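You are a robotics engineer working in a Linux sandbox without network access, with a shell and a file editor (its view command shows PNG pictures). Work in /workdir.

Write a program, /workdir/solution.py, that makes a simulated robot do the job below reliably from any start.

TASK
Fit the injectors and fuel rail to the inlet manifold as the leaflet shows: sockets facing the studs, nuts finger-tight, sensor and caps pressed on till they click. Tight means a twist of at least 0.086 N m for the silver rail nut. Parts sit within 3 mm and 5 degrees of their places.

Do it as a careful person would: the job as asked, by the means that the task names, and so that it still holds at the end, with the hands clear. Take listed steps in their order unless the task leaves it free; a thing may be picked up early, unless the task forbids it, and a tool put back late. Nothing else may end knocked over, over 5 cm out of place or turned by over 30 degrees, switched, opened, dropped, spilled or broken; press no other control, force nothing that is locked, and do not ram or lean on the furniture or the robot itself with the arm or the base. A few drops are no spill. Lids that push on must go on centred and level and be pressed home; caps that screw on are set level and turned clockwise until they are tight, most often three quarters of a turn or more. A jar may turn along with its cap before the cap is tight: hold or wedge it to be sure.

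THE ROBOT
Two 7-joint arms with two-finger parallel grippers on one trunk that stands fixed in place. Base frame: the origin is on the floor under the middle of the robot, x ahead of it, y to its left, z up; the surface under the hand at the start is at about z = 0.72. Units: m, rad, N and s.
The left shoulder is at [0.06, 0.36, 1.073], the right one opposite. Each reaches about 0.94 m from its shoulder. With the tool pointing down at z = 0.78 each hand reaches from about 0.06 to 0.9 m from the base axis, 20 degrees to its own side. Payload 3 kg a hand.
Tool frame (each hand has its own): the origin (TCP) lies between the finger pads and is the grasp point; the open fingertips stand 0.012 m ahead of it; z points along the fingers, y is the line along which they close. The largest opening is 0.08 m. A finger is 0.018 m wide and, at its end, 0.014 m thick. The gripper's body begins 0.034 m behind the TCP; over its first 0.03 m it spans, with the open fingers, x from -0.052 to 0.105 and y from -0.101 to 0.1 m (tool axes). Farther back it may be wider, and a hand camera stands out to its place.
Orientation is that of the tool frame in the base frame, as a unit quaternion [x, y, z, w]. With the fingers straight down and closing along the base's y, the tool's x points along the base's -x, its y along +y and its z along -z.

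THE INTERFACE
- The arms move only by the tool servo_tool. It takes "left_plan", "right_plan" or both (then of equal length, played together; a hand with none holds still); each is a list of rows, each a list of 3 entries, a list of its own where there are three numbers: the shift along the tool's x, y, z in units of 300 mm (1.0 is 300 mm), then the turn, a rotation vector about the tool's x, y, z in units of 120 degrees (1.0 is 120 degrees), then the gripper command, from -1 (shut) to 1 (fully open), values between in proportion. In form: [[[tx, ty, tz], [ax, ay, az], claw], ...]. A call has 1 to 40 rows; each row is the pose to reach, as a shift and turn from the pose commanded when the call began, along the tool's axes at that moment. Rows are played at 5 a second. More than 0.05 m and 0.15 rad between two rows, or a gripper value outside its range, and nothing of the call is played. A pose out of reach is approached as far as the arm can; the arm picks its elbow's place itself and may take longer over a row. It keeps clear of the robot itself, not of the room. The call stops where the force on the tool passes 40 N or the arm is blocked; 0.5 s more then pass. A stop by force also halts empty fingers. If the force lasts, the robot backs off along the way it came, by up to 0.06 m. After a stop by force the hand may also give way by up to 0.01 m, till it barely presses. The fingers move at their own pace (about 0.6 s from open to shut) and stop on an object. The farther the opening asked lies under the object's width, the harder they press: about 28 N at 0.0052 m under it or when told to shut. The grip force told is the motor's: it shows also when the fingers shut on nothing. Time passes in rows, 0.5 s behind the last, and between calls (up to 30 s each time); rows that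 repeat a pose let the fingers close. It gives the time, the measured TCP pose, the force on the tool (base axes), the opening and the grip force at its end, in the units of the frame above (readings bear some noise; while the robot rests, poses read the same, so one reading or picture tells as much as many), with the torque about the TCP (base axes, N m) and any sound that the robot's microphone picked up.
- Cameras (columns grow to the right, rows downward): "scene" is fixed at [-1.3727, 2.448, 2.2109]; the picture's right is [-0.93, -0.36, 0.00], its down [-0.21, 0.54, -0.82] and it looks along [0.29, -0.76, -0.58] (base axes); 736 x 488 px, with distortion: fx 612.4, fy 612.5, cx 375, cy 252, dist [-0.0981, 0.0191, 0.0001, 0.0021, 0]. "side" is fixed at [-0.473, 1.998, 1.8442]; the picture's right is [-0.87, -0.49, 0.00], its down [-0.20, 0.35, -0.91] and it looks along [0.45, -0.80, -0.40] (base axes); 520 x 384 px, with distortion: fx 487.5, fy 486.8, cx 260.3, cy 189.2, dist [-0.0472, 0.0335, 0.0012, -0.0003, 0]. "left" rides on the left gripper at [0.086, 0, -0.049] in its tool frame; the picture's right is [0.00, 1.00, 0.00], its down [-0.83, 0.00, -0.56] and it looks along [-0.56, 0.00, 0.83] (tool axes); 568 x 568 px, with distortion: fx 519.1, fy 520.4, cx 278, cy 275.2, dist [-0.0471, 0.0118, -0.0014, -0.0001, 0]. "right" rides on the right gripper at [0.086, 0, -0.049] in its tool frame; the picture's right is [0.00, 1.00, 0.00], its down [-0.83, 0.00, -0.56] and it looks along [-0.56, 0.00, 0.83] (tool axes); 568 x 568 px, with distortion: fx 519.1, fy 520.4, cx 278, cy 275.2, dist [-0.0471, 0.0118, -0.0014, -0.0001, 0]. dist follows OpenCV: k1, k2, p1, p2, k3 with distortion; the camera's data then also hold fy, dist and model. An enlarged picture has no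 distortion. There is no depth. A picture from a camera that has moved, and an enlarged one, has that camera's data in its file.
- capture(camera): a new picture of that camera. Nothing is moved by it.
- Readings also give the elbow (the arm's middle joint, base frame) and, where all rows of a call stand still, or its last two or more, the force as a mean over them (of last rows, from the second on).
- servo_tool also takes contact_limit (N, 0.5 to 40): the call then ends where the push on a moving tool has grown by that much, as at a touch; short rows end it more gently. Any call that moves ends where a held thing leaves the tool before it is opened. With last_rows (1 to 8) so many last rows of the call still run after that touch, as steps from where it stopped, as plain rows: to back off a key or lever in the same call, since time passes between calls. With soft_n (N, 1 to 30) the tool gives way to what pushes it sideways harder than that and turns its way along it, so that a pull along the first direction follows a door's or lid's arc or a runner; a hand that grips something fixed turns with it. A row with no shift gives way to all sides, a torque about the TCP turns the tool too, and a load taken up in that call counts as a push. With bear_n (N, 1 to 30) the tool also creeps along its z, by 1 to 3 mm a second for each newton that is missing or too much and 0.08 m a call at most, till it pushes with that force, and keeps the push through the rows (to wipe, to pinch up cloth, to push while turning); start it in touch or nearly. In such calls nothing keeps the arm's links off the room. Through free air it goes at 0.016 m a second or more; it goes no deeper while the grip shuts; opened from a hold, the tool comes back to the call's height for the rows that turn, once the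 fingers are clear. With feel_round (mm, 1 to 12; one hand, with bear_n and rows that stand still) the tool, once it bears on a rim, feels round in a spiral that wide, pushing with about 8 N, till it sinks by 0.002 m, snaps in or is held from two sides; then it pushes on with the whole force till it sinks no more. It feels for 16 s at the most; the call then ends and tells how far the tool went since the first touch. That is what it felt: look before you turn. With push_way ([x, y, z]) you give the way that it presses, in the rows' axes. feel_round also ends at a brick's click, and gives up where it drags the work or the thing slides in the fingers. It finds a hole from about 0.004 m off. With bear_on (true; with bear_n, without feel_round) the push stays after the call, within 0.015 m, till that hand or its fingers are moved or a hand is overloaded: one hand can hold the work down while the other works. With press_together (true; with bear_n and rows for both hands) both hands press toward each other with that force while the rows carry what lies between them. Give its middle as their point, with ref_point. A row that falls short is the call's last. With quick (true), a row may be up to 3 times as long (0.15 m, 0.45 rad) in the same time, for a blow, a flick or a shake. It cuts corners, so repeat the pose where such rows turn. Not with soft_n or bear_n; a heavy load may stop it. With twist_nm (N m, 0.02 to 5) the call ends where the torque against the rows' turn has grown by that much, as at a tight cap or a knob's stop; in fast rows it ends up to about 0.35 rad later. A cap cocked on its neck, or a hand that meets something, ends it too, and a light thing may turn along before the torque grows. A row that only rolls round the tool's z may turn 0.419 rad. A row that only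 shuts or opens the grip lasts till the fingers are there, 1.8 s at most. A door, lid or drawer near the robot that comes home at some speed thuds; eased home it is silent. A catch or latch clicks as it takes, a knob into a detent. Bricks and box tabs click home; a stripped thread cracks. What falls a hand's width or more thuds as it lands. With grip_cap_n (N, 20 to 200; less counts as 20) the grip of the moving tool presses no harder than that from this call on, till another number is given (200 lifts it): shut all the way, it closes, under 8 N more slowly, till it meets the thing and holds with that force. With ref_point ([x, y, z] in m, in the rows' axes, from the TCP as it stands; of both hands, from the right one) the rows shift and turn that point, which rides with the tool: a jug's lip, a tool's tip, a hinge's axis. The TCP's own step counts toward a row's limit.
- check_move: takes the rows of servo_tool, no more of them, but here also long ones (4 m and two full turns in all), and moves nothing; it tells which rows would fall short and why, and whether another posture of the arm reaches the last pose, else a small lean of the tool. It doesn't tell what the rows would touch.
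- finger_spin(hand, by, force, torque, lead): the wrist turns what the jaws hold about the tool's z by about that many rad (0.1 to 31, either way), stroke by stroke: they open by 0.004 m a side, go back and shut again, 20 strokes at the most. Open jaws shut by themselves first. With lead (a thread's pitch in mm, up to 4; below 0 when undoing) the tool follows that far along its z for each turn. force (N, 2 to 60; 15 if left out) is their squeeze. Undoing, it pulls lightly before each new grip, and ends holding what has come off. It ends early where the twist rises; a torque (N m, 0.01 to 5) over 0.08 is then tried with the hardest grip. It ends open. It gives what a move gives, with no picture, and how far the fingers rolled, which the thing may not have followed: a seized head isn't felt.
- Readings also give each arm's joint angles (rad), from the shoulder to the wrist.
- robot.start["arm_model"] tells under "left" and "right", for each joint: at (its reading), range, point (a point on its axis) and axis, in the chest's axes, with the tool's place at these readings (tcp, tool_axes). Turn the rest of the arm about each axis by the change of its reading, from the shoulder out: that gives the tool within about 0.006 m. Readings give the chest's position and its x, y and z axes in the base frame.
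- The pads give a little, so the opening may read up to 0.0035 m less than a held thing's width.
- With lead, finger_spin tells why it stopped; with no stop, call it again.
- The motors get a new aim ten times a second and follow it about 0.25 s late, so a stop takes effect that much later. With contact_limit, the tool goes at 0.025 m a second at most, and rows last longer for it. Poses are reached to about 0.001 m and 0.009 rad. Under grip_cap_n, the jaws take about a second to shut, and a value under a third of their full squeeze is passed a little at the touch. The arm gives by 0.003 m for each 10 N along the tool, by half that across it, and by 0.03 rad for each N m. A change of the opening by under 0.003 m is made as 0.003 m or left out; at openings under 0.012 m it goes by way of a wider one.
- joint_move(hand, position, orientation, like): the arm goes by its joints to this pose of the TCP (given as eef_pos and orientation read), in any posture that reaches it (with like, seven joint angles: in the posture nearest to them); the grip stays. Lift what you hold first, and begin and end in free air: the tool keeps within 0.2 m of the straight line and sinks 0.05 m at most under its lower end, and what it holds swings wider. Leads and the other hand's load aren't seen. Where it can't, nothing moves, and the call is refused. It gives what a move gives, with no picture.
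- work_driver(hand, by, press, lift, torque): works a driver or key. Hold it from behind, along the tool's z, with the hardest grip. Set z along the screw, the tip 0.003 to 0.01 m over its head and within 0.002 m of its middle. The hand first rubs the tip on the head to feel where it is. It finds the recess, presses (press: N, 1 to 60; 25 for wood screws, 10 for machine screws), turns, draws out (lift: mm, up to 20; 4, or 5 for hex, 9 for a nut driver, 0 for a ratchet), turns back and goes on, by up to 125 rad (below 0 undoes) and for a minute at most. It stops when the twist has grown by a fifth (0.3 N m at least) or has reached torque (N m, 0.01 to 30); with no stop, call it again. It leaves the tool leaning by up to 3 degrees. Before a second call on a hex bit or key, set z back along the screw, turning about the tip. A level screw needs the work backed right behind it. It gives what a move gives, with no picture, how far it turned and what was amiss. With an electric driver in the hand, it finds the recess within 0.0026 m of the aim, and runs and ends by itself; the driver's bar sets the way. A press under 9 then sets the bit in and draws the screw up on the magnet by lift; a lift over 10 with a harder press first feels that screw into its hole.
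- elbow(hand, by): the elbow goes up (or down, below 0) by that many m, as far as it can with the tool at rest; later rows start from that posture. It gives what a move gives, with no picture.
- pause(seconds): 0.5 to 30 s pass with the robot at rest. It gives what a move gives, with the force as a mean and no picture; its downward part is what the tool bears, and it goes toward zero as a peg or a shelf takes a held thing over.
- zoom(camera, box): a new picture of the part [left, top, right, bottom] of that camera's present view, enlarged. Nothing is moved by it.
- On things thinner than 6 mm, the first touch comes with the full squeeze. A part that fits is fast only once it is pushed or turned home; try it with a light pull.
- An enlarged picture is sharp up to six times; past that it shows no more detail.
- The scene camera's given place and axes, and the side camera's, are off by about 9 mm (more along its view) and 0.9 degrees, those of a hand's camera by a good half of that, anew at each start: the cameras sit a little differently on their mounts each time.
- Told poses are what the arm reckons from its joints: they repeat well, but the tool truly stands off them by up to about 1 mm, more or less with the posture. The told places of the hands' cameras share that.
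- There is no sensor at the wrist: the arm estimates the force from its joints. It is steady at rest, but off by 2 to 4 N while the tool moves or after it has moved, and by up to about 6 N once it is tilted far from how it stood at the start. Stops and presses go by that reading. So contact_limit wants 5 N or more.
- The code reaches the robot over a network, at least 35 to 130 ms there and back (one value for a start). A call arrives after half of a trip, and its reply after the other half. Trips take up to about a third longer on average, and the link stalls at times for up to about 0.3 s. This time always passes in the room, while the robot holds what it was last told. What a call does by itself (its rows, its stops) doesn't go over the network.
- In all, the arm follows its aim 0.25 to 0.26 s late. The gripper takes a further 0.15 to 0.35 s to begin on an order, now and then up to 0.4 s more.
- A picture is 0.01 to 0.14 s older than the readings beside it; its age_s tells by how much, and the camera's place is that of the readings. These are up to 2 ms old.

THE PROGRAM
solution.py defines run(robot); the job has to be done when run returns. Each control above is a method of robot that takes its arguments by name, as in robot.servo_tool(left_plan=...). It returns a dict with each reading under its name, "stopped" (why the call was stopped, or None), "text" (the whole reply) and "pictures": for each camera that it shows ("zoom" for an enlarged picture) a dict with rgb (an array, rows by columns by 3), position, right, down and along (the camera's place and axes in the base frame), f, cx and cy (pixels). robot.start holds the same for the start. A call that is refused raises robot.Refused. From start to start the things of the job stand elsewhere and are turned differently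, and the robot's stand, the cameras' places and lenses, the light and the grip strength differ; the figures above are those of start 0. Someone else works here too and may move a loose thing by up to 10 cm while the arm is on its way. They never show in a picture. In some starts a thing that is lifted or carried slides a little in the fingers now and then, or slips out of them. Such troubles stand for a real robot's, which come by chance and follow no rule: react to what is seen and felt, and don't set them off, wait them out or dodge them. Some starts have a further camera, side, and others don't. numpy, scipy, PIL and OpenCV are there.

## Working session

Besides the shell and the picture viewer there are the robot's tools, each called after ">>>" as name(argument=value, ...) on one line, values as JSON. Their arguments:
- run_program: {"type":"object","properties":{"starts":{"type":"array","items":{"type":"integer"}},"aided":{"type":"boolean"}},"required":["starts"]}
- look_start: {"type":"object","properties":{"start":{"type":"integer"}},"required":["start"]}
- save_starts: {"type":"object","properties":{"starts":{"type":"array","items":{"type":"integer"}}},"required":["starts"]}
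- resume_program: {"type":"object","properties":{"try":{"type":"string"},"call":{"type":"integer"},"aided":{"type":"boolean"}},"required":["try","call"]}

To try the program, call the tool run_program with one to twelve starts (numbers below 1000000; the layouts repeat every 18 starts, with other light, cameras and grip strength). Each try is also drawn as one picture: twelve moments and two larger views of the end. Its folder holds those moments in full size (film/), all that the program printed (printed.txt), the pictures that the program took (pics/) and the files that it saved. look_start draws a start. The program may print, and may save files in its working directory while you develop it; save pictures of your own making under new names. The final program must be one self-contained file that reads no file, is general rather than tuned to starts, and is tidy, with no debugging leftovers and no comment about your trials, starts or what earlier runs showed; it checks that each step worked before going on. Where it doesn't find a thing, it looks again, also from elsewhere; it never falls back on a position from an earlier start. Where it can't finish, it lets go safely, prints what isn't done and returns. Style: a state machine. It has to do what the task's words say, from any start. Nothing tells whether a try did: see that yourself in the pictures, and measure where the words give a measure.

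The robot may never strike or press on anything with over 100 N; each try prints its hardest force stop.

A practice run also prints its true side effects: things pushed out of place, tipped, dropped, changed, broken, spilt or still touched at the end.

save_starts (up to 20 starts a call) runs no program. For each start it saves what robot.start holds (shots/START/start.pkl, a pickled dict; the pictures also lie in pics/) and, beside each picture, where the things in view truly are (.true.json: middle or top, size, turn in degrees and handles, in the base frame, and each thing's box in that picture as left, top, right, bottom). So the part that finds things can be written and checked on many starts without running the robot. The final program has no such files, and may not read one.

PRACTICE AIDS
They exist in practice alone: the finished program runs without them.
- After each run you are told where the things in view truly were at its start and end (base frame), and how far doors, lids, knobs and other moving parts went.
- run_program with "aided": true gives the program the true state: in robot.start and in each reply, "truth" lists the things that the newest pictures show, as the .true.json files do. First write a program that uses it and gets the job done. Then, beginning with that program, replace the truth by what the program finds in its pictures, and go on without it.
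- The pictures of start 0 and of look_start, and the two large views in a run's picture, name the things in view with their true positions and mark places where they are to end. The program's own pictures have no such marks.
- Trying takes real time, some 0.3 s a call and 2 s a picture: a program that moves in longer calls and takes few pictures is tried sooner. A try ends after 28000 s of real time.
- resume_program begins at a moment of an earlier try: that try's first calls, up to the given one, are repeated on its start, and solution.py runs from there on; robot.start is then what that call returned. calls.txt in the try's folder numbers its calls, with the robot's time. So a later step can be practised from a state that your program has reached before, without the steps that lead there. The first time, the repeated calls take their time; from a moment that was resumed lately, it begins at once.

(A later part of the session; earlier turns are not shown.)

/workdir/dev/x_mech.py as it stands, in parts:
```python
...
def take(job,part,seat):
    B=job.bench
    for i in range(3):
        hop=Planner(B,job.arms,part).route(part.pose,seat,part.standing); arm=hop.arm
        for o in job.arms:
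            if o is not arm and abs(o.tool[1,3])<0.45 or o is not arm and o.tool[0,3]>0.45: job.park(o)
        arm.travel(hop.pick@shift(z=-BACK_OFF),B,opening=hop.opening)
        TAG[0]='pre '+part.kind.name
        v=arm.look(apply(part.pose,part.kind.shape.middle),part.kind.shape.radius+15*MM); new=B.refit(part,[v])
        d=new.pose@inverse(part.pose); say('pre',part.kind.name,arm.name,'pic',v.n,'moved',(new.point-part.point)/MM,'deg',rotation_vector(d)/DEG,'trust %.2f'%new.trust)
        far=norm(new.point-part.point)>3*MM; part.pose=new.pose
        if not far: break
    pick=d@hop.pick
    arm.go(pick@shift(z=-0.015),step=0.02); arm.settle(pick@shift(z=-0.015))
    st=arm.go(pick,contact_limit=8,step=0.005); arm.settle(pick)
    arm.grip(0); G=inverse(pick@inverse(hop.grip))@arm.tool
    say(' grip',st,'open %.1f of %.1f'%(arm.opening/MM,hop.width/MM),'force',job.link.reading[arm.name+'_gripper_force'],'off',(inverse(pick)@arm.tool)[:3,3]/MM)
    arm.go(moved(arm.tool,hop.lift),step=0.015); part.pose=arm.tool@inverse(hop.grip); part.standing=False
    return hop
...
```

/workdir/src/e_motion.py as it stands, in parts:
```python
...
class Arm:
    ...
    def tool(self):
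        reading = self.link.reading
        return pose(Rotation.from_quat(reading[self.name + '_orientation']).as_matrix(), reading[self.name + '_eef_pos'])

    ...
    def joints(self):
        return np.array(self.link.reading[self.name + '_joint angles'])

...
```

```bash
cd /workdir; tail -qn1 runs/016*/trace.txt; ls -la --time-style=full-iso runs/016*/trace.txt runs/016*/film.png | cut -c30-; grep -h -A1 "in_hand" runs/016*/trace.txt | grep -v "^--" | paste - - | cut -c1-230 | head -70
```

```text
END t 500.4 real 532
END t 1298.5 real 1198
END t 248.7 real 257
END t 841.7 real 861
585 1970-01-01 00:00:00.000000000 +0000 runs/016_start21/film.png
476 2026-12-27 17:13:24.951716940 +0000 runs/016_start21/trace.txt
130 1970-01-01 00:00:00.000000000 +0000 runs/016_start26/film.png
115 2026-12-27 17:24:29.896505881 +0000 runs/016_start26/trace.txt
484 1970-01-01 00:00:00.000000000 +0000 runs/016_start31/film.png
032 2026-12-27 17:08:48.287705271 +0000 runs/016_start31/trace.txt
858 1970-01-01 00:00:00.000000000 +0000 runs/016_start34/film.png
935 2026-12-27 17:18:54.388261187 +0000 runs/016_start34/trace.txt
     in_hand truth-guess [-0.8  0.4  1.2] truth-fit [-7.1  2.1  5.3] tilt 0 fit 31 yaw 171.0	     slide [-3.4 -0.  -4.7] [-0.  31.1 -0.1] drift [ 0.4 -0.5  0.3] open 15.1
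     in_hand truth-guess [-3.7  0.5  7.4] truth-fit [-3.6  0.5  7.2] tilt 31 fit 0 yaw 172.0	     slide [-0.1  0.   0.2] [-0.1 -0.4 -0.1] drift [ 0.6 -0.2  0.4] open 15.1
     in_hand truth-guess [-0.3 -0.1 -0.1] truth-fit [-6.7 -0.2  4.6] tilt 0 fit 33 yaw 38.0	     slide [-3.8 -0.1 -5.3] [-0.  33.3  0.1] drift [ 0.2 -0.1  0.6] open 15.1
     in_hand truth-guess [-3.  -0.4  7. ] truth-fit [-3.  -0.4  7. ] tilt 33 fit 1 yaw 43.0	     slide [0.2 0.  0.1] [-0.1 -0.8  0. ] drift [ 0.6 -0.3  0.1] open 15.1
     in_hand truth-guess [-0.9 -0.2  0.2] truth-fit [-1.3 -0.  -0.2] tilt 0 fit 3 yaw -138.0	     slide [ 0.2 -0.1  0.4] [ 0.2 -2.3 -0. ] drift [-0.2 -0.3 -0.3] open 15.1
     in_hand truth-guess [-0.1 -0.1 -0.3] truth-fit [-6.5 -1.9  4.1] tilt 1 fit 34 yaw 55.0	     slide [-3.9 -0.  -5.4] [-0.  33.5  0.1] drift [ 0.3 -0.1  0.2] open 15.1
     in_hand truth-guess [-3.7 -0.7  7.3] truth-fit [-3.6 -0.7  7. ] tilt 34 fit 0 yaw 61.0	     slide [-0.4 -0.   0.1] [ 0.1  0.4 -0. ] drift [ 0.6 -0.1  0.4] open 15.1
     in_hand truth-guess [-0.6 -0.   0.5] truth-fit [ 0.2 -0.4  0.9] tilt 0 fit 1 yaw -31.0	     slide [0.3 0.1 0.5] [0.7 0.9 0.4] drift [-0.3 -0.1 -0. ] open 29.2
     in_hand truth-guess [-0.9 -0.3  1. ] truth-fit [-1.3 -0.5 -0.6] tilt 3 fit 2 yaw -90.0	     slide [-0.5 -0.1  1.8] [0.2 1.9 0. ] drift [0.6 0.3 0.3] open 16.2
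     in_hand truth-guess [-1.7 -1.4  0.8] truth-fit [-1.9 -1.5  1.2] tilt 1 fit 1 yaw -81.0	     slide [-0.  -0.  -0.2] [0.4 1.2 1.1] drift [ 0.4 -0.3  0.3] open 16.2
     in_hand truth-guess [-1.8 -1.7  1.2] truth-fit [-1.2 -1.6 -0.3] tilt 0 fit 1 yaw -82.0	     slide [-0.7  0.   1.2] [-0.2 -0.8  0.3] drift [ 0.4 -0.1  0.5] open 16.2
     in_hand truth-guess [-0.8 -1.1 -0.3] truth-fit [-0.6 -1.  -0.6] tilt 1 fit 0 yaw -82.0	     slide [-0.3 -0.   0.2] [-0.2  0.2  0.2] drift [ 0.5 -0.   0.4] open 16.2
     in_hand truth-guess [-0.7 -1.6 -0.5] truth-fit [-1.  -1.6 -0.7] tilt 3 fit 3 yaw -82.0	     slide [-0.5 -0.   0.5] [0.1 2.4 0.3] drift [ 0.4 -0.1  0.4] open 16.2
     in_hand truth-guess [-0.5 -1.1 -1. ] truth-fit [-0.4 -1.1 -1.4] tilt 1 fit 1 yaw -82.0	     slide [-0.5 -0.   0.4] [-0.1  0.8  0.2] drift [ 0.5 -0.1  0.1] open 16.2
     in_hand truth-guess [-0.6 -1.  -0.5] truth-fit [-0.4 -0.9 -0.5] tilt 1 fit 1 yaw -83.0	     slide [ 0.1  0.  -0.1] [-0.4 -1.1  0.1] drift [ 0.3 -0.1  0.2] open 16.2
     in_hand truth-guess [-1.  -1.1 -1. ] truth-fit [-0.4 -1.3 -1.6] tilt 1 fit 1 yaw -83.0	     slide [-0.4 -0.1  0.2] [ 0.3 -1.1 -0.1] drift [ 0.4 -0.1  0.5] open 16.2
     in_hand truth-guess [-1.  -0.8 -1.3] truth-fit [-0.5 -0.7 -1.5] tilt 2 fit 2 yaw -83.0	     slide [ 0.   0.1 -0.1] [-0.2 -2.  -0.1] drift [ 0.6 -0.2  0.4] open 16.2
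     in_hand truth-guess [-1.4 -1.1 -0.6] truth-fit [-0.2 -0.9 -1.5] tilt 3 fit 2 yaw -83.0	     slide [-0.8  0.2  0.4] [-0.2 -2.1  0.9] drift [ 0.4 -0.3  0.5] open 16.2
     in_hand truth-guess [ 0.5 -1.5 -1.5] truth-fit [ 1.1 -1.5 -2.2] tilt 2 fit 2 yaw -84.0	     slide [-0.1 -0.   0.4] [-0.1 -2.2  0.3] drift [ 0.5 -0.1  0.6] open 16.2
     in_hand truth-guess [-0.3 -1.3 -1.4] truth-fit [ 0.4 -1.4 -1.9] tilt 2 fit 2 yaw -84.0	     slide [-0.4 -0.   0.1] [-0.  -1.6  0.2] drift [ 0.6 -0.1  0.5] open 16.2
     in_hand truth-guess [ 0.5 -0.9 -1.6] truth-fit [ 1.1 -0.9 -2. ] tilt 3 fit 2 yaw -84.0	     slide [-0.2 -0.  -0. ] [-0.1 -1.9  0.2] drift [ 0.5 -0.2  0.4] open 16.2
     in_hand truth-guess [-0.4 -0.7  1. ] truth-fit [-0.8 -1.  -0.5] tilt 2 fit 1 yaw 51.0	     slide [ 0.5 -0.3  1.5] [ 0.1 -0.7 -0. ] drift [ 0.4  0.1 -0.1] open 15.6
     in_hand truth-guess [-0.9  0.1  0.5] truth-fit [-8.6 -0.2  4.3] tilt 1 fit 36 yaw 157.0	     slide [-4.1 -0.2 -5. ] [ 0.4 36.5 -0.1] drift [0.2 0.1 0.6] open 15.4
     in_hand truth-guess [-4.1 -0.4  8.8] truth-fit [-4.1 -0.5  8.7] tilt 36 fit 0 yaw 152.0	     slide [ 0.1 -0.1  0.1] [ 0.1 -0.4  0. ] drift [0.4 0.3 0.2] open 15.4
     in_hand truth-guess [-0.4 -0.3  0.9] truth-fit [-1.  -0.2 -0. ] tilt 0 fit 0 yaw 11.0	     slide [0.6 0.3 0.9] [-0.1  0.  -0. ] drift [0.1 0.2 0.5] open 15.6
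     in_hand truth-guess [-1.1  0.5 -0.6] truth-fit [-0.7  0.4 -0.2] tilt 92 fit 92 yaw -78.0	     slide [-0.6 -0.3 -0. ] [-1.   2.  -0.1] drift [0. 0. 0.] open 16.1
     in_hand truth-guess [ 0.5 -0.5 -0. ] truth-fit [ 0.7 -0.7  0.5] tilt 0 fit 2 yaw -32.0	     slide [ 0.3  0.1 -0.2] [-0.2  1.8 -0.1] drift [0. 0. 0.] open 29.2
     in_hand truth-guess [-0.7 -0.1  0.7] truth-fit [-0.6 -0.3 -0.8] tilt 3 fit 3 yaw -90.0	     slide [-1.  -0.1  1.9] [0.1 3.2 0.1] drift [0.1 0.1 0.8] open 16.3
     in_hand truth-guess [ 0.5 -0.9  0.4] truth-fit [ 1.8 -0.2  0.5] tilt 1 fit 2 yaw 29.0	     slide [0.1 0.  1. ] [-0.3  1.7 -0.1] drift [-0.9  0.  -0.4] open 29.4
     in_hand truth-guess [-1.3 -0.   1.1] truth-fit [-1.  -0.2  0.1] tilt 0 fit 0 yaw -90.0	     slide [-0.5 -0.1  1. ] [ 0.2  0.3 -0. ] drift [-0.1  0.3  0.4] open 16.1
     in_hand truth-guess [-0.8 -0.2  0.6] truth-fit [-0.2 -0.1 -0.4] tilt 2 fit 2 yaw -88.0	     slide [0.1 0.1 0.7] [ 0.6 -1.5  1.4] drift [-0.2  0.3  0.6] open 16.1
     in_hand truth-guess [-2.4 -1.1  2. ] truth-fit [-0.7 -0.8 -0.5] tilt 5 fit 5 yaw -82.0	     slide [0.1 0.5 1.7] [ 0.7 -4.7  1. ] drift [0.  0.2 0.6] open 16.1
     in_hand truth-guess [-2.3 -0.3  0.8] truth-fit [ 0.4 -0.5 -1.9] tilt 4 fit 3 yaw -83.0	     slide [-1.5  0.   2.3] [ 0.5 -3.1  0.7] drift [0.1 0.  0.5] open 16.1
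     in_hand truth-guess [ 0.  -1.1 -0.8] truth-fit [ 1.4 -1.3 -1.5] tilt 4 fit 3 yaw -84.0	     slide [-0.4 -0.2  0.3] [-0.3 -2.6 -0.2] drift [0.  0.3 0.5] open 16.1
     in_hand truth-guess [-0.  -0.4 -1.6] truth-fit [ 1.  -0.3 -2. ] tilt 5 fit 3 yaw -84.0	     slide [-0.2  0.  -0.2] [-0.5 -2.6 -0.2] drift [-0.1 -0.3  0.6] open 16.1
     in_hand truth-guess [-0.2 -0.5 -0.7] truth-fit [ 1.1 -0.6 -1.2] tilt 5 fit 3 yaw -84.0	     slide [-0.3 -0.   0. ] [-0.2 -2.9 -0.2] drift [0.  0.3 0.5] open 16.1
     in_hand truth-guess [ 0.4 -1.5 -1.6] truth-fit [ 1.2 -1.4 -2. ] tilt 5 fit 2 yaw -84.0	     slide [-0.  -0.  -0.1] [-0.5 -2.5 -0.1] drift [0.1 0.3 0.7] open 16.1
     in_hand truth-guess [ 1.  -1.  -0.8] truth-fit [ 1.8 -1.1 -1.2] tilt 5 fit 2 yaw -84.0	     slide [-0.1 -0.   0. ] [ 0.2 -2.1 -0.2] drift [-0.1  0.2  0.5] open 16.1
     in_hand truth-guess [ 1.2 -0.5 -1.4] truth-fit [ 1.7 -0.5 -1.7] tilt 5 fit 2 yaw -84.0	     slide [ 0. -0. -0.] [-0.4 -1.6 -0. ] drift [0.  0.2 0.5] open 16.1
     in_hand truth-guess [-0.8 -0.  -0. ] truth-fit [-1.5  0.   0.9] tilt 1 fit 0 yaw -91.0	     slide [ 1.  -0.1 -0.8] [-0.3 -0.4 -1. ] drift [ 0.3 -0.5  0.2] open 16.1
     in_hand truth-guess [0.1 0.2 0.7] truth-fit [ 0.1 -0.9  0.7] tilt 0 fit 1 yaw -91.0	     slide [0.1 0.1 1.1] [ 0.6  0.8 -0.2] drift [-0.6  0.4 -0. ] open 16.1
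     in_hand truth-guess [-1.6 -0.6  0.5] truth-fit [-1.  -0.4  0. ] tilt 1 fit 1 yaw 73.0	     slide [-0.6  0.   0.5] [-0.  -0.2  0.1] drift [-0.1 -0.1  0.3] open 16.1
     in_hand truth-guess [-0.3 -0.3  1.1] truth-fit [-0.5 -0.4  0.4] tilt 1 fit 1 yaw 53.0	     slide [ 0.  -0.1  0.7] [ 0.   0.8 -0. ] drift [0.  0.3 0.4] open 15.4
     in_hand truth-guess [-0.4 -0.6  0.6] truth-fit [-0.6 -0.2  0.1] tilt 0 fit 0 yaw -90.0	     slide [-0.4  0.1  0.5] [ 0.3 -0.1 -0.2] drift [-0.2 -0.1 -0.3] open 18.9
     in_hand truth-guess [-0.3 -0.5 -1.3] truth-fit [-1.1 -0.9  0.4] tilt 0 fit 1 yaw 120.0	     slide [ 0.6  0.  -1.7] [ 0.1  1.3 -0. ] drift [ 0.1  0.  -0.1] open 12.4
     in_hand truth-guess [-0.   0.  -0.6] truth-fit [-0.  -0.1  0. ] tilt 0 fit 0 yaw -165.0	     slide [ 0.2  0.1 -0.6] [ 0.1 -0.1 -0.1] drift [-0.  -0.1  0.1] open 12.4
     in_hand truth-guess [-1.4 -0.3  0.9] truth-fit [-1.3 -0.4  0.4] tilt 0 fit 2 yaw -162.0	     slide [ 0.1 -0.1  0.5] [-0.1 -1.9 -0.1] drift [0.1 0.2 0.2] open 14.0
     in_hand truth-guess [-0.7  0.6  0.2] truth-fit [-1.5  1.   0.1] tilt 1 fit 1 yaw 54.0	     slide [0.9 0.  0.3] [-0.5 -0.7 -0.2] drift [-0.2 -0.6  0.3] open 13.8
     in_hand truth-guess [0.4 0.2 2.1] truth-fit [-0.2 -0.9  2.8] tilt 0 fit 3 yaw 59.0	     slide [ 0.6 -0.   0.4] [0.2 2.6 0. ] drift [-0.1  1.1 -0.1] open 37.3
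     in_hand truth-guess [1.9 0.5 1.6] truth-fit [1.5 0.5 0.9] tilt 1 fit 2 yaw -89.0	     slide [ 0.1 -0.1  1. ] [-0.3 -1.8 -0.1] drift [-0.5 -0.4  0.4] open 21.4
     in_hand truth-guess [-0.1  0.1  1.1] truth-fit [-5.6  1.6  5.6] tilt 0 fit 32 yaw -29.0	     slide [-4.1  0.  -5.1] [-0.  31.9 -0.1] drift [-0.  -0.4 -0.1] open 15.0
     in_hand truth-guess [-1.8  0.7  7.1] truth-fit [-1.8  0.8  7.1] tilt 31 fit 0 yaw -32.0	     slide [0.  0.  0.1] [-0.  -0.3 -0. ] drift [-0.1 -0.1  0.1] open 15.0
     in_hand truth-guess [-0.1 -0.2  1.5] truth-fit [-6.  -0.1  5.6] tilt 1 fit 30 yaw -123.0	     slide [-3.5  0.1 -4.8] [-0.  29.7 -0. ] drift [-0.1 -0.3  0.2] open 15.2
     in_hand truth-guess [-2.9  0.5  7.5] truth-fit [-2.7  0.5  7.1] tilt 30 fit 1 yaw -120.0	     slide [-0.7  0.   0.2] [0.1 1.1 0. ] drift [-0.2 -0.3  0.2] open 15.2
     in_hand truth-guess [-1.1  0.3 -0.7] truth-fit [9.3 0.5 5.1] tilt 1 fit 56 yaw 53.0	     slide [-10.3  -0.2  -4.8] [ 0.3 56.2 -0.1] drift [-0.4 -0.1  0.3] open 15.0
     in_hand truth-guess [-1.   0.1  2.2] truth-fit [-7.   2.1  5.9] tilt 0 fit 31 yaw -91.0	     slide [-3.4  0.3 -4.5] [-0.3 31.2  0. ] drift [ 0.3  0.3 -0.3] open 14.9
     in_hand truth-guess [-2.8  0.5  9. ] truth-fit [-2.6  0.6  8.6] tilt 31 fit 1 yaw -93.0	     slide [-0.2  0.   0.2] [-0.1 -0.3 -0.1] drift [-0.4  0.5 -0.4] open 14.9
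     in_hand truth-guess [-0.1 -0.   1.3] truth-fit [-6.4  0.1  5.6] tilt 0 fit 31 yaw -164.0	     slide [-3.8  0.  -5.5] [-0.1 31.4  0.2] drift [-0.1 -0.5  0.9] open 14.9
     in_hand truth-guess [-3.1 -0.1  8.5] truth-fit [-3.1 -0.1  8.5] tilt 31 fit 1 yaw -161.0	     slide [ 0.4 -0.   0.2] [ 0.  -1.4  0.1] drift [-0.3 -0.4  0.5] open 14.9
     in_hand truth-guess [-0.1  0.3  0.6] truth-fit [-6.3  0.1  5.7] tilt 3 fit 32 yaw -168.0	     slide [-4.4 -0.1 -5.3] [ 0.1 32.5  0.2] drift [-0.2 -0.5  0.8] open 14.9
     in_hand truth-guess [-2.2  0.1  7.2] truth-fit [-2.1  0.1  6.9] tilt 32 fit 0 yaw -166.0	     slide [-0.2 -0.   0.2] [ 0.1 -0.1  0.2] drift [-0.2 -0.3  0.7] open 14.9
     in_hand truth-guess [-0.  -0.3  0.1] truth-fit [-1.6 -5.9  4.9] tilt 1 fit 32 yaw 132.0	     slide [-4.   0.  -5.1] [-0.1 31.7  0.2] drift [-0.2 -0.6  0.6] open 15.1
     in_hand truth-guess [-0.2 -2.8  7.9] truth-fit [-0.2 -2.7  7.7] tilt 31 fit 0 yaw 136.0	     slide [-0.1  0.   0.2] [ 0.1 -0.3  0.1] drift [-0.1 -0.3  0.8] open 15.1
     in_hand truth-guess [-0.5  0.4 -0.3] truth-fit [ 0.3 -0.3  0.2] tilt 0 fit 1 yaw -30.0	     slide [0.6 0.2 0.8] [-0.   0.7 -0. ] drift [ 0.6 -0.3  0.2] open 29.3
     in_hand truth-guess [-1.5 -0.1  1.8] truth-fit [-0.5 -0.1  0.3] tilt 0 fit 1 yaw -90.0	     slide [-1.2  0.   1.5] [0.1 0.4 0.1] drift [-0.1 -0.5  0.7] open 16.1
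     in_hand truth-guess [-0.2 -0.2  0.6] truth-fit [-0.6 -0.3  0.5] tilt 1 fit 2 yaw -89.0	     slide [-0.1 -0.   0.3] [0.5 1.5 0.7] drift [ 0.1 -0.3  0.7] open 16.1
     in_hand truth-guess [-0.3 -0.1  1.1] truth-fit [-0.3  0.   0.4] tilt 0 fit 0 yaw -84.0	     slide [-0.3  0.1  0.8] [-0.1  0.5  0.6] drift [-0.1 -0.4  0.8] open 16.1
     in_hand truth-guess [-0.1 -0.6 -0.3] truth-fit [ 0.6 -0.5 -0.7] tilt 2 fit 1 yaw -84.0	     slide [-0.4  0.   0.3] [-0.1 -1.2  0.5] drift [-0.1 -0.4  0.7] open 16.1
     in_hand truth-guess [ 0.1 -0.9 -0.3] truth-fit [ 1.  -0.9 -1. ] tilt 3 fit 1 yaw -84.0	     slide [-0.6  0.   0.4] [ 0.2 -1.4  0.3] drift [ 0.1 -0.2  0.8] open 16.1
     in_hand truth-guess [ 3.1 -0.3 -1.4] truth-fit [ 1.1 -0.2 -1. ] tilt 5 fit 5 yaw -83.0	     slide [ 0.5 -0.1  0.4] [-0.5  5.7 -0. ] drift [-0.2 -0.5  1.1] open 16.1
```

```bash
cd /workdir; cat > dev/tr.sh <<'EOF'
#!/bin/sh
# compact trace: tr.sh RUN FROM TO
python3 - "$@" <<'PY'
import sys,re,glob
f=glob.glob(f'/workdir/runs/{sys.argv[1]}*/trace.txt')[0]; a=int(sys.argv[2]) if len(sys.argv)>2 else 0; b=int(sys.argv[3]) if len(sys.argv)>3 else 9999
out=[];k=-1
for l in open(f):
    l=l.strip().replace('array','').replace('; the commanded pose is now the measured one','').replace('servo_tool stopped in ','').replace('the force on the tool changed by as much as was asked','touch')
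    l=re.sub(r'; the commanded pose now li.*','',l); l=re.sub(r' +',' ',l).replace('[ ','[')
    m=re.match(r'\[(\d+)\] ',l)
    if m: k=int(m.group(1))
    if a<=k<=b:
        if m: out.append(l)
        elif out: out[-1]+=' | '+l
print('\n'.join(o[:330] for o in out))
PY
EOF
chmod +x dev/tr.sh; dev/tr.sh 016_start26 0 100
```

```text
[0] t0 c0 p0 survey
[1] t19 c17 p8 calibrate | missing {} | cpu 20.1
[2] t53 c38 p16 choose | r seal at [-109 -68 6] -> SEAT c3.2 th0 pick0 tip7 w19+14
[3] t53 c38 p16 approach | refit (([-0. , -0.3, -0.1]), '26 deg', 'trust 0.68') | r seal at [-109 -68 6] -> SEAT c3.2 th0 pick0 tip7 w19+14
[4] t78 c41 p17 pick
[5] t88 c48 p17 carry | in_hand truth-guess [-0.4 -0.7 1. ] truth-fit [-0.8 -1. -0.5] tilt 2 fit 1 yaw 51.0 | slide [0.5 -0.3 1.5] [0.1 -0.7 -0. ] drift [0.4 0.1 -0.1] open 15.6
[6] t91 c50 p18 insert | 55 row 2 (right hand): touch; the commanded pose now l | left 0.6
[7] t96 c55 p18 release
[8] t100 c58 p18 check | near_seat seal (([0.2, 0.2, -0.1]), ([0.1, 0.2, -0. ]))
[9] t100 c59 p19 choose | l seal at [-155 173 6] -> SEAT c3.2 th0 pick0 tip7 w19+14
[10] t100 c59 p19 approach | refit (([0.6, -0.5, 0.3]), '6 deg', 'trust 0.79') | l seal at [-154 172 7] -> SEAT c3.2 th0 pick0 tip7 w19+14
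[11] t107 c62 p20 pick
[12] t118 c70 p20 carry | in_hand truth-guess [-0.9 0.1 0.5] truth-fit [-8.6 -0.2 4.3] tilt 1 fit 36 yaw 157.0 | slide [-4.1 -0.2 -5. ] [0.4 36.5 -0.1] drift [0.2 0.1 0.6] open 15.4
[13] t121 c72 p21 carry | in_hand truth-guess [-4.1 -0.4 8.8] truth-fit [-4.1 -0.5 8.7] tilt 36 fit 0 yaw 152.0 | slide [0.1 -0.1 0.1] [0.1 -0.4 0. ] drift [0.4 0.3 0.2] open 15.4
[14] t124 c74 p22 insert | left -2.3
[15] t129 c79 p22 release
[16] t132 c82 p22 check | near_seat seal (([0.2, 0.2, 1.1]), ([-0.3, 0.3, -0. ]))
[17] t132 c83 p23 choose | l seal at [-40 172 6] -> SEAT c3.6 th0 pick0 tip7 w19+14
[18] t132 c83 p23 approach | refit (([0.1, -0.4, 0.2]), '4 deg', 'trust 0.59') | l seal at [-40 172 7] -> SEAT c3.4 th0 pick0 tip7 w19+14
[19] t136 c85 p24 pick
[20] t147 c93 p24 carry | in_hand truth-guess [-0.4 -0.3 0.9] truth-fit [-1. -0.2 -0. ] tilt 0 fit 0 yaw 11.0 | slide [0.6 0.3 0.9] [-0.1 0. -0. ] drift [0.1 0.2 0.5] open 15.6
[21] t151 c95 p25 insert | 100 row 2 (left hand): touch | left -0.2
[22] t157 c100 p25 release
[23] t160 c103 p25 check | near_seat seal (([-0.3, 0.3, -0. ]), ([0., 0., 0.]))
[24] t160 c104 p26 choose | l injector at [220 286 8] -> spot[0.45 0.24] c10.4 th90 pick2 tip33 w17+14
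[25] t160 c104 p26 approach | refit (([0.1, 0.3, 0.4]), '1 deg', 'trust 0.37') | l injector at [220 286 9] -> spot[0.45 0.24] c1.6 th90 pick2 tip33 w17+14
[26] t168 c106 p27 pick
[27] t178 c114 p27 carry | REFUSED joint_move was refused: it found no way there; nothing moved | TROUBLE joint_move was refused: it found no way there; nothing moved
[28] t181 c115 p27 recover
[29] t183 c116 p27 carry | REFUSED joint_move was refused: it found no way there; nothing moved | TROUBLE joint_move was refused: it found no way there; nothing moved
[30] t184 c117 p27 recover
[31] t186 c118 p27 carry | REFUSED joint_move was refused: it found no way there; nothing moved | TROUBLE joint_move was refused: it found no way there; nothing moved
[32] t188 c119 p27 recover
[33] t190 c120 p27 carry | in_hand truth-guess [-1.1 0.5 -0.6] truth-fit [-0.7 0.4 -0.2] tilt 92 fit 92 yaw -78.0 | slide [-0.6 -0.3 -0. ] [-1. 2. -0.1] drift [0. 0. 0.] open 16.1
[34] t199 c124 p28 put_down | 125 row 4 (left hand): touch
[35] t200 c125 p28 release
[36] t204 c128 p28 choose | l injector at [-178 160 9] -> holder(35, 215) c5.6 th80 pick11 tip55 w30+14
[37] t204 c128 p28 approach | TROUBLE there is no free way
[38] t210 c131 p28 recover
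[39] t213 c132 p28 choose | l injector at [180 401 8] -> holder(35, 270) c6.7 th80 pick11 tip55 w30+8
[40] t213 c132 p28 approach | refit None
[41] t226 c136 p29 search | missing {}
[42] t230 c138 p30 choose | l injector at [263 402 9] -> holder(35, 215) c5.6 th80 pick11 tip55 w30+14
[43] t230 c138 p30 approach | refit (([-0.8, -0.3, 0.1]), '0 deg', 'trust 0.45') | l injector at [262 402 9] -> holder(35, 215) c2.9 th80 pick11 tip55 w30+14
[44] t237 c140 p31 pick
[45] t248 c148 p31 carry | in_hand truth-guess [0.5 -0.5 -0. ] truth-fit [0.7 -0.7 0.5] tilt 0 fit 2 yaw -32.0 | slide [0.3 0.1 -0.2] [-0.2 1.8 -0.1] drift [0. 0. 0.] open 29.2
[46] t252 c150 p32 insert | 152 row 3 (left hand): touch | left -0.8
[47] t274 c153 p32 release
[48] t278 c156 p32 choose | l injector at [35 215 59] -> SEAT c0.9 th12 pick12 tip47 w17+14
[49] t278 c156 p32 approach | refit (([0.3, 1.5, -1.1]), '5 deg', 'trust 0.32') | l injector at [35 216 58] -> SEAT c0.7 th0 pick3 tip47 w17+14
[50] t284 c158 p33 pick
[51] t295 c166 p33 carry | in_hand truth-guess [-0.7 -0.1 0.7] truth-fit [-0.6 -0.3 -0.8] tilt 3 fit 3 yaw -90.0 | slide [-1. -0.1 1.9] [0.1 3.2 0.1] drift [0.1 0.1 0.8] open 16.3
[52] t298 c168 p34 insert | left -0.2
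[53] t304 c173 p34 release
[54] t307 c176 p34 check | near_seat injector (([0.9, -0. , -1.4]), ([-0. , 1.7, 0.1]))
[55] t307 c177 p35 choose | l injector at [-187 0 8] -> holder(35, 270) c7.0 th80 pick11 tip55 w30+8
[56] t307 c177 p35 approach | refit (([0. , -0.5, 0.1]), '0 deg', 'trust 0.42') | l injector at [-187 0 9] -> holder(35, 270) c3.5 th80 pick11 tip55 w30+14
[57] t317 c181 p36 pick
[58] t328 c189 p36 carry | in_hand truth-guess [0.5 -0.9 0.4] truth-fit [1.8 -0.2 0.5] tilt 1 fit 2 yaw 29.0 | slide [0.1 0. 1. ] [-0.3 1.7 -0.1] drift [-0.9 0. -0.4] open 29.4
[59] t334 c191 p37 insert | 196 row 6 (left hand): touch | left 0.4
[60] t340 c196 p37 release
[61] t343 c199 p37 choose | l injector at [35 270 59] -> SEAT c1.2 th0 pick0 tip53 w17+14
[62] t343 c199 p37 approach | refit (([-0.6, 1.6, -0.1]), '1 deg', 'trust 0.27') | l injector at [34 272 59] -> SEAT c0.9 th0 pick0 tip53 w17+14
[63] t356 c202 p38 pick
[64] t365 c208 p38 carry | REFUSED joint_move was refused: it found no way there; nothing moved | TROUBLE joint_move was refused: it found no way there; nothing moved
[65] t367 c209 p38 recover
[66] t371 c210 p38 carry | in_hand truth-guess [-1.3 -0. 1.1] truth-fit [-1. -0.2 0.1] tilt 0 fit 0 yaw -90.0 | slide [-0.5 -0.1 1. ] [0.2 0.3 -0. ] drift [-0.1 0.3 0.4] open 16.1
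[67] t375 c212 p39 insert | 217 row 4 (left hand): touch | 218 row 6 (left hand): it sank and bears again, or is held from two sides; the commanded pose is now th | 219 row 2 (left hand): touch | TROUBLE the injector does not go in
[68] t389 c219 p39 recover
[69] t392 c220 p39 carry | in_hand truth-guess [-0.8 -0.2 0.6] truth-fit [-0.2 -0.1 -0.4] tilt 2 fit 2 yaw -88.0 | slide [0.1 0.1 0.7] [0.6 -1.5 1.4] drift [-0.2 0.3 0.6] open 16.1
[70] t393 c222 p40 insert | 224 row 3 (left hand): touch | 225 row 6 (left hand): it sank and bears again, or is held from two sides; the commanded pose is now th | 226 row 2 (left hand): touch | TROUBLE the injector does not go in
[71] t410 c226 p40 recover
[72] t413 c227 p40 carry | in_hand truth-guess [-2.4 -1.1 2. ] truth-fit [-0.7 -0.8 -0.5] tilt 5 fit 5 yaw -82.0 | slide [0.1 0.5 1.7] [0.7 -4.7 1. ] drift [0. 0.2 0.6] open 16.1
[73] t414 c229 p41 insert | 233 row 2 (left hand): touch | 234 row 6 (left hand): it sank and bears again, or is held from two sides; the commanded pose is now th | 235 row 2 (left hand): touch | TROUBLE the injector does not go in
[74] t431 c235 p41 recover
[75] t434 c236 p41 carry | in_hand truth-guess [-2.3 -0.3 0.8] truth-fit [0.4 -0.5 -1.9] tilt 4 fit 3 yaw -83.0 | slide [-1.5 0. 2.3] [0.5 -3.1 0.7] drift [0.1 0. 0.5] open 16.1
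[76] t435 c238 p42 insert | 243 row 3 (left hand): touch | 244 row 6 (left hand): it sank and bears again, or is held from two sides; the commanded pose is now th | 245 row 3 (left hand): touch | TROUBLE the injector does not go in
[77] t449 c245 p42 recover
[78] t452 c246 p42 carry | in_hand truth-guess [0. -1.1 -0.8] truth-fit [1.4 -1.3 -1.5] tilt 4 fit 3 yaw -84.0 | slide [-0.4 -0.2 0.3] [-0.3 -2.6 -0.2] drift [0. 0.3 0.5] open 16.1
[79] t453 c248 p43 insert | 253 row 3 (left hand): touch | 254 row 6 (left hand): it sank and bears again, or is held from two sides; the commanded pose is now th | 255 row 3 (left hand): touch | TROUBLE the injector does not go in
[80] t466 c255 p43 recover
[81] t469 c256 p43 carry | in_hand truth-guess [-0. -0.4 -1.6] truth-fit [1. -0.3 -2. ] tilt 5 fit 3 yaw -84.0 | slide [-0.2 0. -0.2] [-0.5 -2.6 -0.2] drift [-0.1 -0.3 0.6] open 16.1
[82] t470 c258 p44 insert | 263 row 2 (left hand): touch | 264 row 6 (left hand): it sank and bears again, or is held from two sides; the commanded pose is now th | 265 row 2 (left hand): touch | TROUBLE the injector does not go in
[83] t484 c265 p44 recover
[84] t487 c266 p44 carry | in_hand truth-guess [-0.2 -0.5 -0.7] truth-fit [1.1 -0.6 -1.2] tilt 5 fit 3 yaw -84.0 | slide [-0.3 -0. 0. ] [-0.2 -2.9 -0.2] drift [0. 0.3 0.5] open 16.1
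[85] t488 c268 p45 insert | 273 row 3 (left hand): touch | 274 row 6 (left hand): it sank and bears again, or is held from two sides; the commanded pose is now th | 275 row 2 (left hand): touch | TROUBLE the injector does not go in
[86] t501 c275 p45 recover
[87] t504 c276 p45 carry | in_hand truth-guess [0.4 -1.5 -1.6] truth-fit [1.2 -1.4 -2. ] tilt 5 fit 2 yaw -84.0 | slide [-0. -0. -0.1] [-0.5 -2.5 -0.1] drift [0.1 0.3 0.7] open 16.1
[88] t505 c278 p46 insert | 283 row 3 (left hand): touch | 284 row 6 (left hand): it sank and bears again, or is held from two sides; the commanded pose is now th | 285 row 2 (left hand): touch | TROUBLE the injector does not go in
[89] t518 c285 p46 recover
[90] t522 c286 p46 carry | in_hand truth-guess [1. -1. -0.8] truth-fit [1.8 -1.1 -1.2] tilt 5 fit 2 yaw -84.0 | slide [-0.1 -0. 0. ] [0.2 -2.1 -0.2] drift [-0.1 0.2 0.5] open 16.1
[91] t523 c288 p47 insert | 293 row 3 (left hand): touch | 294 row 6 (left hand): it sank and bears again, or is held from two sides; the commanded pose is now th | 295 row 3 (left hand): touch | TROUBLE the injector does not go in
[92] t534 c295 p47 recover
[93] t537 c296 p47 carry | in_hand truth-guess [1.2 -0.5 -1.4] truth-fit [1.7 -0.5 -1.7] tilt 5 fit 2 yaw -84.0 | slide [0. -0. -0.] [-0.4 -1.6 -0. ] drift [0. 0.2 0.5] open 16.1
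[94] t543 c300 p48 insert | 305 row 3 (left hand): touch | 306 row 6 (left hand): it sank and bears again, or is held from two sides; the commanded pose is now th | left 1.8
[95] t557 c306 p48 release
[96] t560 c309 p48 check | near_seat injector (([-0.4, 0.1, 0. ]), ([0.1, 0.6, 6.9]))
[97] t560 c310 p49 choose | r injector at [-1 0 98] -> SEAT c0.7 th12 pick13 tip53 w17+14
[98] t560 c310 p49 approach | refit (([1.4, -0. , -0.5]), '2 deg', 'trust 0.13') | r injector at [1 0 98] -> SEAT c0.7 th12 pick12 tip53 w17+14
[99] t570 c313 p50 pick
[100] t580 c319 p50 carry | in_hand truth-guess [-0.8 -0. -0. ] truth-fit [-1.5 0. 0.9] tilt 1 fit 0 yaw -91.0 | slide [1. -0.1 -0.8] [-0.3 -0.4 -1. ] drift [0.3 -0.5 0.2] open 16.1
```

```bash
cd /workdir; dev/tr.sh 016_start26 101 300 | grep -v "release$\|pick$"; cat > dev/cl.sh <<'EOF'
#!/bin/sh
# compact calls: cl.sh RUN FROM TO
python3 - "$@" <<'PY'
import sys,re,glob
t=open(glob.glob(f'/workdir/runs/{sys.argv[1]}*/texts.txt')[0]).read()
for blk in re.split(r'^--- ',t,flags=re.M)[1:]:
    n=int(blk.split()[0])
    if int(sys.argv[2])<=n<=int(sys.argv[3]):
        L=[l for l in blk.split('\n') if l and not l.startswith(('##','KEYS')) and not any(k in l for k in ('moment','mean force','gripper_force')+(() if len(sys.argv)>4 else ('joint angles','orientation')))]
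        s=' '.join(L); s=re.sub(r'(left|right)_(eef_pos|wrist_force|gripper_width|joint angles|orientation): ','',s); s=re.sub(r"'push_way': \[[^]]*\]",'',s); s=re.sub(r'(\.\d{4})\d+',r'\1',s)
        print(s.replace('servo_tool','').replace('; the commanded pose is now the measured one','')[:420 if len(sys.argv)>4 else 250])
PY
EOF
chmod +x dev/cl.sh; dev/cl.sh 016_start26 213 219;  dev/cl.sh 016_start26 151 153
```

```text
[101] t581 c321 p51 insert | left -1.1
[103] t591 c329 p51 check | near_seat injector (([-0.2, 0.1, -1.5]), ([-0.2, 1. , -0.2]))
[104] t591 c330 p52 choose | l injector at [-178 160 9] -> holder(35, 215) c5.6 th80 pick11 tip55 w30+14
[105] t591 c330 p52 approach | TROUBLE there is no free way
[106] t604 c334 p52 recover
[107] t606 c335 p52 choose | l injector at [-178 160 9] -> SEAT c6.7 th80 pick11 tip37 w17+14
[108] t606 c335 p52 approach | refit (([-0.7, 0.5, -0.1]), '0 deg', 'trust 0.49') | l injector at [-179 160 9] -> SEAT c6.8 th80 pick11 tip37 w17+14
[110] t622 c347 p53 carry | in_hand truth-guess [0.1 0.2 0.7] truth-fit [0.1 -0.9 0.7] tilt 0 fit 1 yaw -91.0 | slide [0.1 0.1 1.1] [0.6 0.8 -0.2] drift [-0.6 0.4 -0. ] open 16.1
[111] t628 c349 p54 insert | 351 row 6 (left hand): touch | left -0.5
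[113] t635 c354 p54 check | near_seat injector (([0.1, 0.1, -0.2]), ([0.9, -0.1, -0.6]))
[114] t635 c355 p55 choose | r spacer at [149 -276 15] -> SEAT c0.6 th0 pick0 tip14 w17+14
[115] t635 c355 p55 approach | refit (([0.3, -0.1, 0.2]), '8 deg', 'trust 0.68') | r spacer at [150 -277 15] -> SEAT c0.6 th0 pick0 tip14 w17+14
[117] t655 c366 p56 carry | in_hand truth-guess [-1.6 -0.6 0.5] truth-fit [-1. -0.4 0. ] tilt 1 fit 1 yaw 73.0 | slide [-0.6 0. 0.5] [-0. -0.2 0.1] drift [-0.1 -0.1 0.3] open 16.1
[118] t658 c368 p57 insert | left -0.1
[120] t668 c376 p57 check | near_seat spacer (([0.3, 0.7, -0.9]), ([0.3, 0.2, -0.1]))
[121] t668 c377 p58 choose | l spacer at [-186 -247 15] -> SEAT c0.8 th0 pick0 tip14 w17+14
[122] t668 c377 p58 approach | refit (([0.7, 0.1, 0.1]), '6 deg', 'trust 0.75') | l spacer at [-185 -246 15] -> SEAT c0.7 th0 pick0 tip14 w17+14
[124] t689 c388 p59 carry | in_hand truth-guess [-0.3 -0.3 1.1] truth-fit [-0.5 -0.4 0.4] tilt 1 fit 1 yaw 53.0 | slide [0. -0.1 0.7] [0. 0.8 -0. ] drift [0. 0.3 0.4] open 15.4
[125] t691 c390 p60 insert | 395 row 11 (left hand): touch; the commanded pose now l | left -0.4
[127] t702 c398 p60 check | near_seat spacer (([-0.2, 0.4, -0.7]), ([0.2, 0.1, 0. ]))
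[128] t702 c399 p61 choose
[129] t702 c399 p61 review
[130] t702 c399 p61 choose | r fuel rail at [-5 -273 19] -> SEAT c0.9 th0 pick0 tip15 w19+14
[131] t702 c399 p61 approach | refit (([-0.2, 0.6, 0.5]), '0 deg', 'trust 0.62') | r fuel rail at [-5 -273 20] -> SEAT c0.7 th0 pick0 tip15 w19+14
[133] t724 c412 p62 carry | in_hand truth-guess [-0.4 -0.6 0.6] truth-fit [-0.6 -0.2 0.1] tilt 0 fit 0 yaw -90.0 | slide [-0.4 0.1 0.5] [0.3 -0.1 -0.2] drift [-0.2 -0.1 -0.3] open 18.9
[134] t727 c414 p63 insert | 419 row 5 (right hand): touch; the commanded pose now l | left 0.4
[136] t737 c422 p63 check | near_seat fuel rail (([0. , 0.2, 0.2]), ([-0.4, -0.2, 0.2]))
[137] t737 c423 p64 choose | r rail nut at [76 -411 7] -> SEAT c1.4 th0 pick0 tip3 w13+14
[138] t737 c423 p64 approach | refit (([-0.1, 0.1, 0.3]), '1 deg', 'trust 0.14') | r rail nut at [76 -411 7] -> SEAT c1.3 th0 pick0 tip3 w13+14
[140] t752 c433 p65 carry | 434 row 9 (right hand): the held thing left the tool ['heard: thud'] | TROUBLE stopped in row 9 (right hand): the held thing left the tool
[141] t754 c434 p65 recover
[142] t757 c435 p65 search | missing {}
[143] t761 c437 p66 choose | r rail nut at [29 -263 7] -> SEAT c1.4 th0 pick0 tip3 w13+14
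[144] t761 c437 p66 approach | refit (([0.1, 0.7, 0.4]), '2 deg', 'trust 0.20') | r rail nut at [29 -262 7] -> SEAT c1.3 th0 pick0 tip3 w13+14
[146] t774 c447 p67 carry | in_hand truth-guess [-0.3 -0.5 -1.3] truth-fit [-1.1 -0.9 0.4] tilt 0 fit 1 yaw 120.0 | slide [0.6 0. -1.7] [0.1 1.3 -0. ] drift [0.1 0. -0.1] open 12.4
[147] t777 c449 p68 insert | 454 row 4 (right hand): touch; the commanded pose now l | left 7.5
[148] t783 c454 p68 tighten | 462 finger_spin the twist at the wrist rose to the torque asked for | 467 finger_spin the twist at the wrist rose to the torque asked for
[150] t959 c469 p68 check | near_seat rail nut (([-0.1, -0.2, 0.7]), ([0.5, -0.6, -15.5]))
[151] t959 c470 p69 choose | r rail nut at [-231 -174 6] -> SEAT c1.5 th0 pick0 tip3 w13+14
[152] t959 c470 p69 approach | refit (([0.1, -0. , 0.3]), '8 deg', 'trust 0.32') | r rail nut at [-231 -174 7] -> SEAT c1.5 th0 pick0 tip3 w13+14
[154] t972 c480 p70 carry | in_hand truth-guess [-0. 0. -0.6] truth-fit [-0. -0.1 0. ] tilt 0 fit 0 yaw -165.0 | slide [0.2 0.1 -0.6] [0.1 -0.1 -0.1] drift [-0. -0.1 0.1] open 12.4
[155] t975 c482 p71 insert | 487 row 4 (right hand): touch; the commanded pose now l | left 7.5
[156] t981 c487 p71 tighten | 495 finger_spin the twist at the wrist rose to the torque asked for | 500 finger_spin the twist at the wrist rose to the torque asked for
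[158] t1154 c502 p71 check | near_seat rail nut (([-0.1, -0.4, 1.2]), ([-0. , -0.1, -15.8]))
[159] t1154 c503 p72 choose | l red cap at [-76 235 8] -> SEAT c0.8 th0 pick0 tip5 w15+14
[160] t1154 c503 p72 approach | refit (([0.7, 0.3, 0.4]), '45 deg', 'trust 0.90') | l red cap at [-75 235 9] -> SEAT c0.8 th0 pick0 tip5 w15+14
[162] t1171 c512 p73 carry | in_hand truth-guess [-1.4 -0.3 0.9] truth-fit [-1.3 -0.4 0.4] tilt 0 fit 2 yaw -162.0 | slide [0.1 -0.1 0.5] [-0.1 -1.9 -0.1] drift [0.1 0.2 0.2] open 14.0
[163] t1175 c514 p74 insert | 519 row 4 (left hand): touch | 520 servo_tool ['heard: snap'] | left -0.2
[165] t1186 c523 p74 check | near_seat red cap (([0.1, 0.1, -0.2]), ([-0., 1., -0.]))
[166] t1186 c524 p75 choose | r yellow cap at [-113 -158 8] -> SEAT c1.1 th12 pick12 tip8 w15+14
[167] t1186 c524 p75 approach | refit (([0.3, -0.5, 0. ]), '45 deg', 'trust 0.93') | r yellow cap at [-112 -159 9] -> SEAT c1.0 th12 pick12 tip8 w15+14
[169] t1204 c534 p76 carry | in_hand truth-guess [-0.7 0.6 0.2] truth-fit [-1.5 1. 0.1] tilt 1 fit 1 yaw 54.0 | slide [0.9 0. 0.3] [-0.5 -0.7 -0.2] drift [-0.2 -0.6 0.3] open 13.8
[170] t1207 c536 p77 insert | 541 row 4 (right hand): touch; the commanded pose now l | 542 servo_tool ['heard: snap'] | left -0.2
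[172] t1219 c545 p77 check | near_seat yellow cap (([0.4, -0.1, -0. ]), ([-0.1, 0.9, -0. ]))
[173] t1219 c546 p78 choose | l air sensor at [-166 316 11] -> holder(35, 405) c6.6 th63 pick27 tip24 w38+14
[174] t1219 c546 p78 approach | refit (([1.7, -1.5, 0.5]), '2 deg', 'trust 0.80') | l air sensor at [-165 315 11] -> holder(35, 405) c3.2 th63 pick27 tip24 w38+14
[176] t1240 c559 p79 carry | in_hand truth-guess [0.4 0.2 2.1] truth-fit [-0.2 -0.9 2.8] tilt 0 fit 3 yaw 59.0 | slide [0.6 -0. 0.4] [0.2 2.6 0. ] drift [-0.1 1.1 -0.1] open 37.3
[177] t1246 c561 p80 insert | left -1.8
[179] t1254 c569 p80 choose | l air sensor at [35 405 28] -> SEAT c1.9 th0 pick0 tip18 w22+14
[180] t1254 c569 p80 approach | refit (([1.3, -0.2, -0.3]), '1 deg', 'trust 0.74') | l air sensor at [36 405 28] -> SEAT c1.7 th0 pick1 tip18 w22+14
[182] t1272 c580 p81 carry | in_hand truth-guess [1.9 0.5 1.6] truth-fit [1.5 0.5 0.9] tilt 1 fit 2 yaw -89.0 | slide [0.1 -0.1 1. ] [-0.3 -1.8 -0.1] drift [-0.5 -0.4 0.4] open 21.4
[183] t1276 c582 p82 insert | 587 row 3 (left hand): touch | 588 row 6 (left hand): it sank and bears again, or is held from two sides; the commanded pose is now th | 590 servo_tool ['heard: snap'] | left -0.5
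[185] t1292 c593 p82 check | near_seat air sensor (([-0.7, 0.2, -0.7]), ([-0.1, 0. , 0.1]))
[186] t1292 c594 p83 choose
[187] t1292 c594 p83 review
[188] t1292 c594 p83 choose
[189] t1292 c594 p83 finish | END t 1298.5 real 1198
213 insert  {'left_plan': 3, 'contact_limit': 8} t: 376.5 [0.5799, 0.081, 0.8549] [-0.3, -0.8, -0.6] 0.0161
214 insert  {'left_plan': 2} t: 377.5 [0.5805, 0.0803, 0.8549] [-0.1, -1.0, -0.5] 0.0161
215 insert  {'left_plan': 2} t: 378.4 [0.5799, 0.081, 0.8549] [0.0, -1.2, -0.5] 0.0161
216 insert  {'left_plan': 2} t: 379.4 [0.5796, 0.0807, 0.8551] [0.1, -1.2, -0.8] 0.0161
217 insert  {'left_plan': 6, 'contact_limit': 6} t: 380.6 [0.5804, 0.0805, 0.8481] [-0.8, -0.3, 0.2] 0.0161 stopped in row 4 (left hand): the force on the tool changed by as much as was asked; the commanded pose now lies on the row's line, as far alo
218 insert  {'left_plan': 6, 'bear_n': 10, , 'feel_round': 4} t: 388.1 [0.5786, 0.0759, 0.8393] [-0.4, 0.5, 1.0] 0.0161 the left tool went since the first touch: [-0.0017, -0.0045, -0.0085] stopped in row 6 (left hand): it sank and bears again, or is
219 insert  {'left_plan': 3, 'contact_limit': 8} t: 389.1 [0.5787, 0.076, 0.8393] [0.4, 0.8, 0.2] 0.0161 stopped in row 2 (left hand): the force on the tool changed by as much as was asked; the commanded pose now lies on the row's line, as far along 
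151 insert  {'left_plan': 3, 'contact_limit': 8} t: 253.6 [0.6011, 0.2944, 0.8101] [-0.5, 0.1, -1.4] 0.0292
152 insert  {'left_plan': 6, 'contact_limit': 6} t: 254.7 [0.6004, 0.2943, 0.8063] [-1.5, 1.5, -1.2] 0.0292 stopped in row 3 (left hand): the force on the tool changed by as much as was asked; the commanded pose now lies on the row's line, as far alo
153 insert  {'left_plan': 6, 'bear_n': 10, , 'feel_round': 4} t: 274.0 [0.6015, 0.2958, 0.7822] [-0.3, -0.2, 2.6] 0.0294 the left tool went since the first touch: [0.0005, 0.0013, -0.0008]
```

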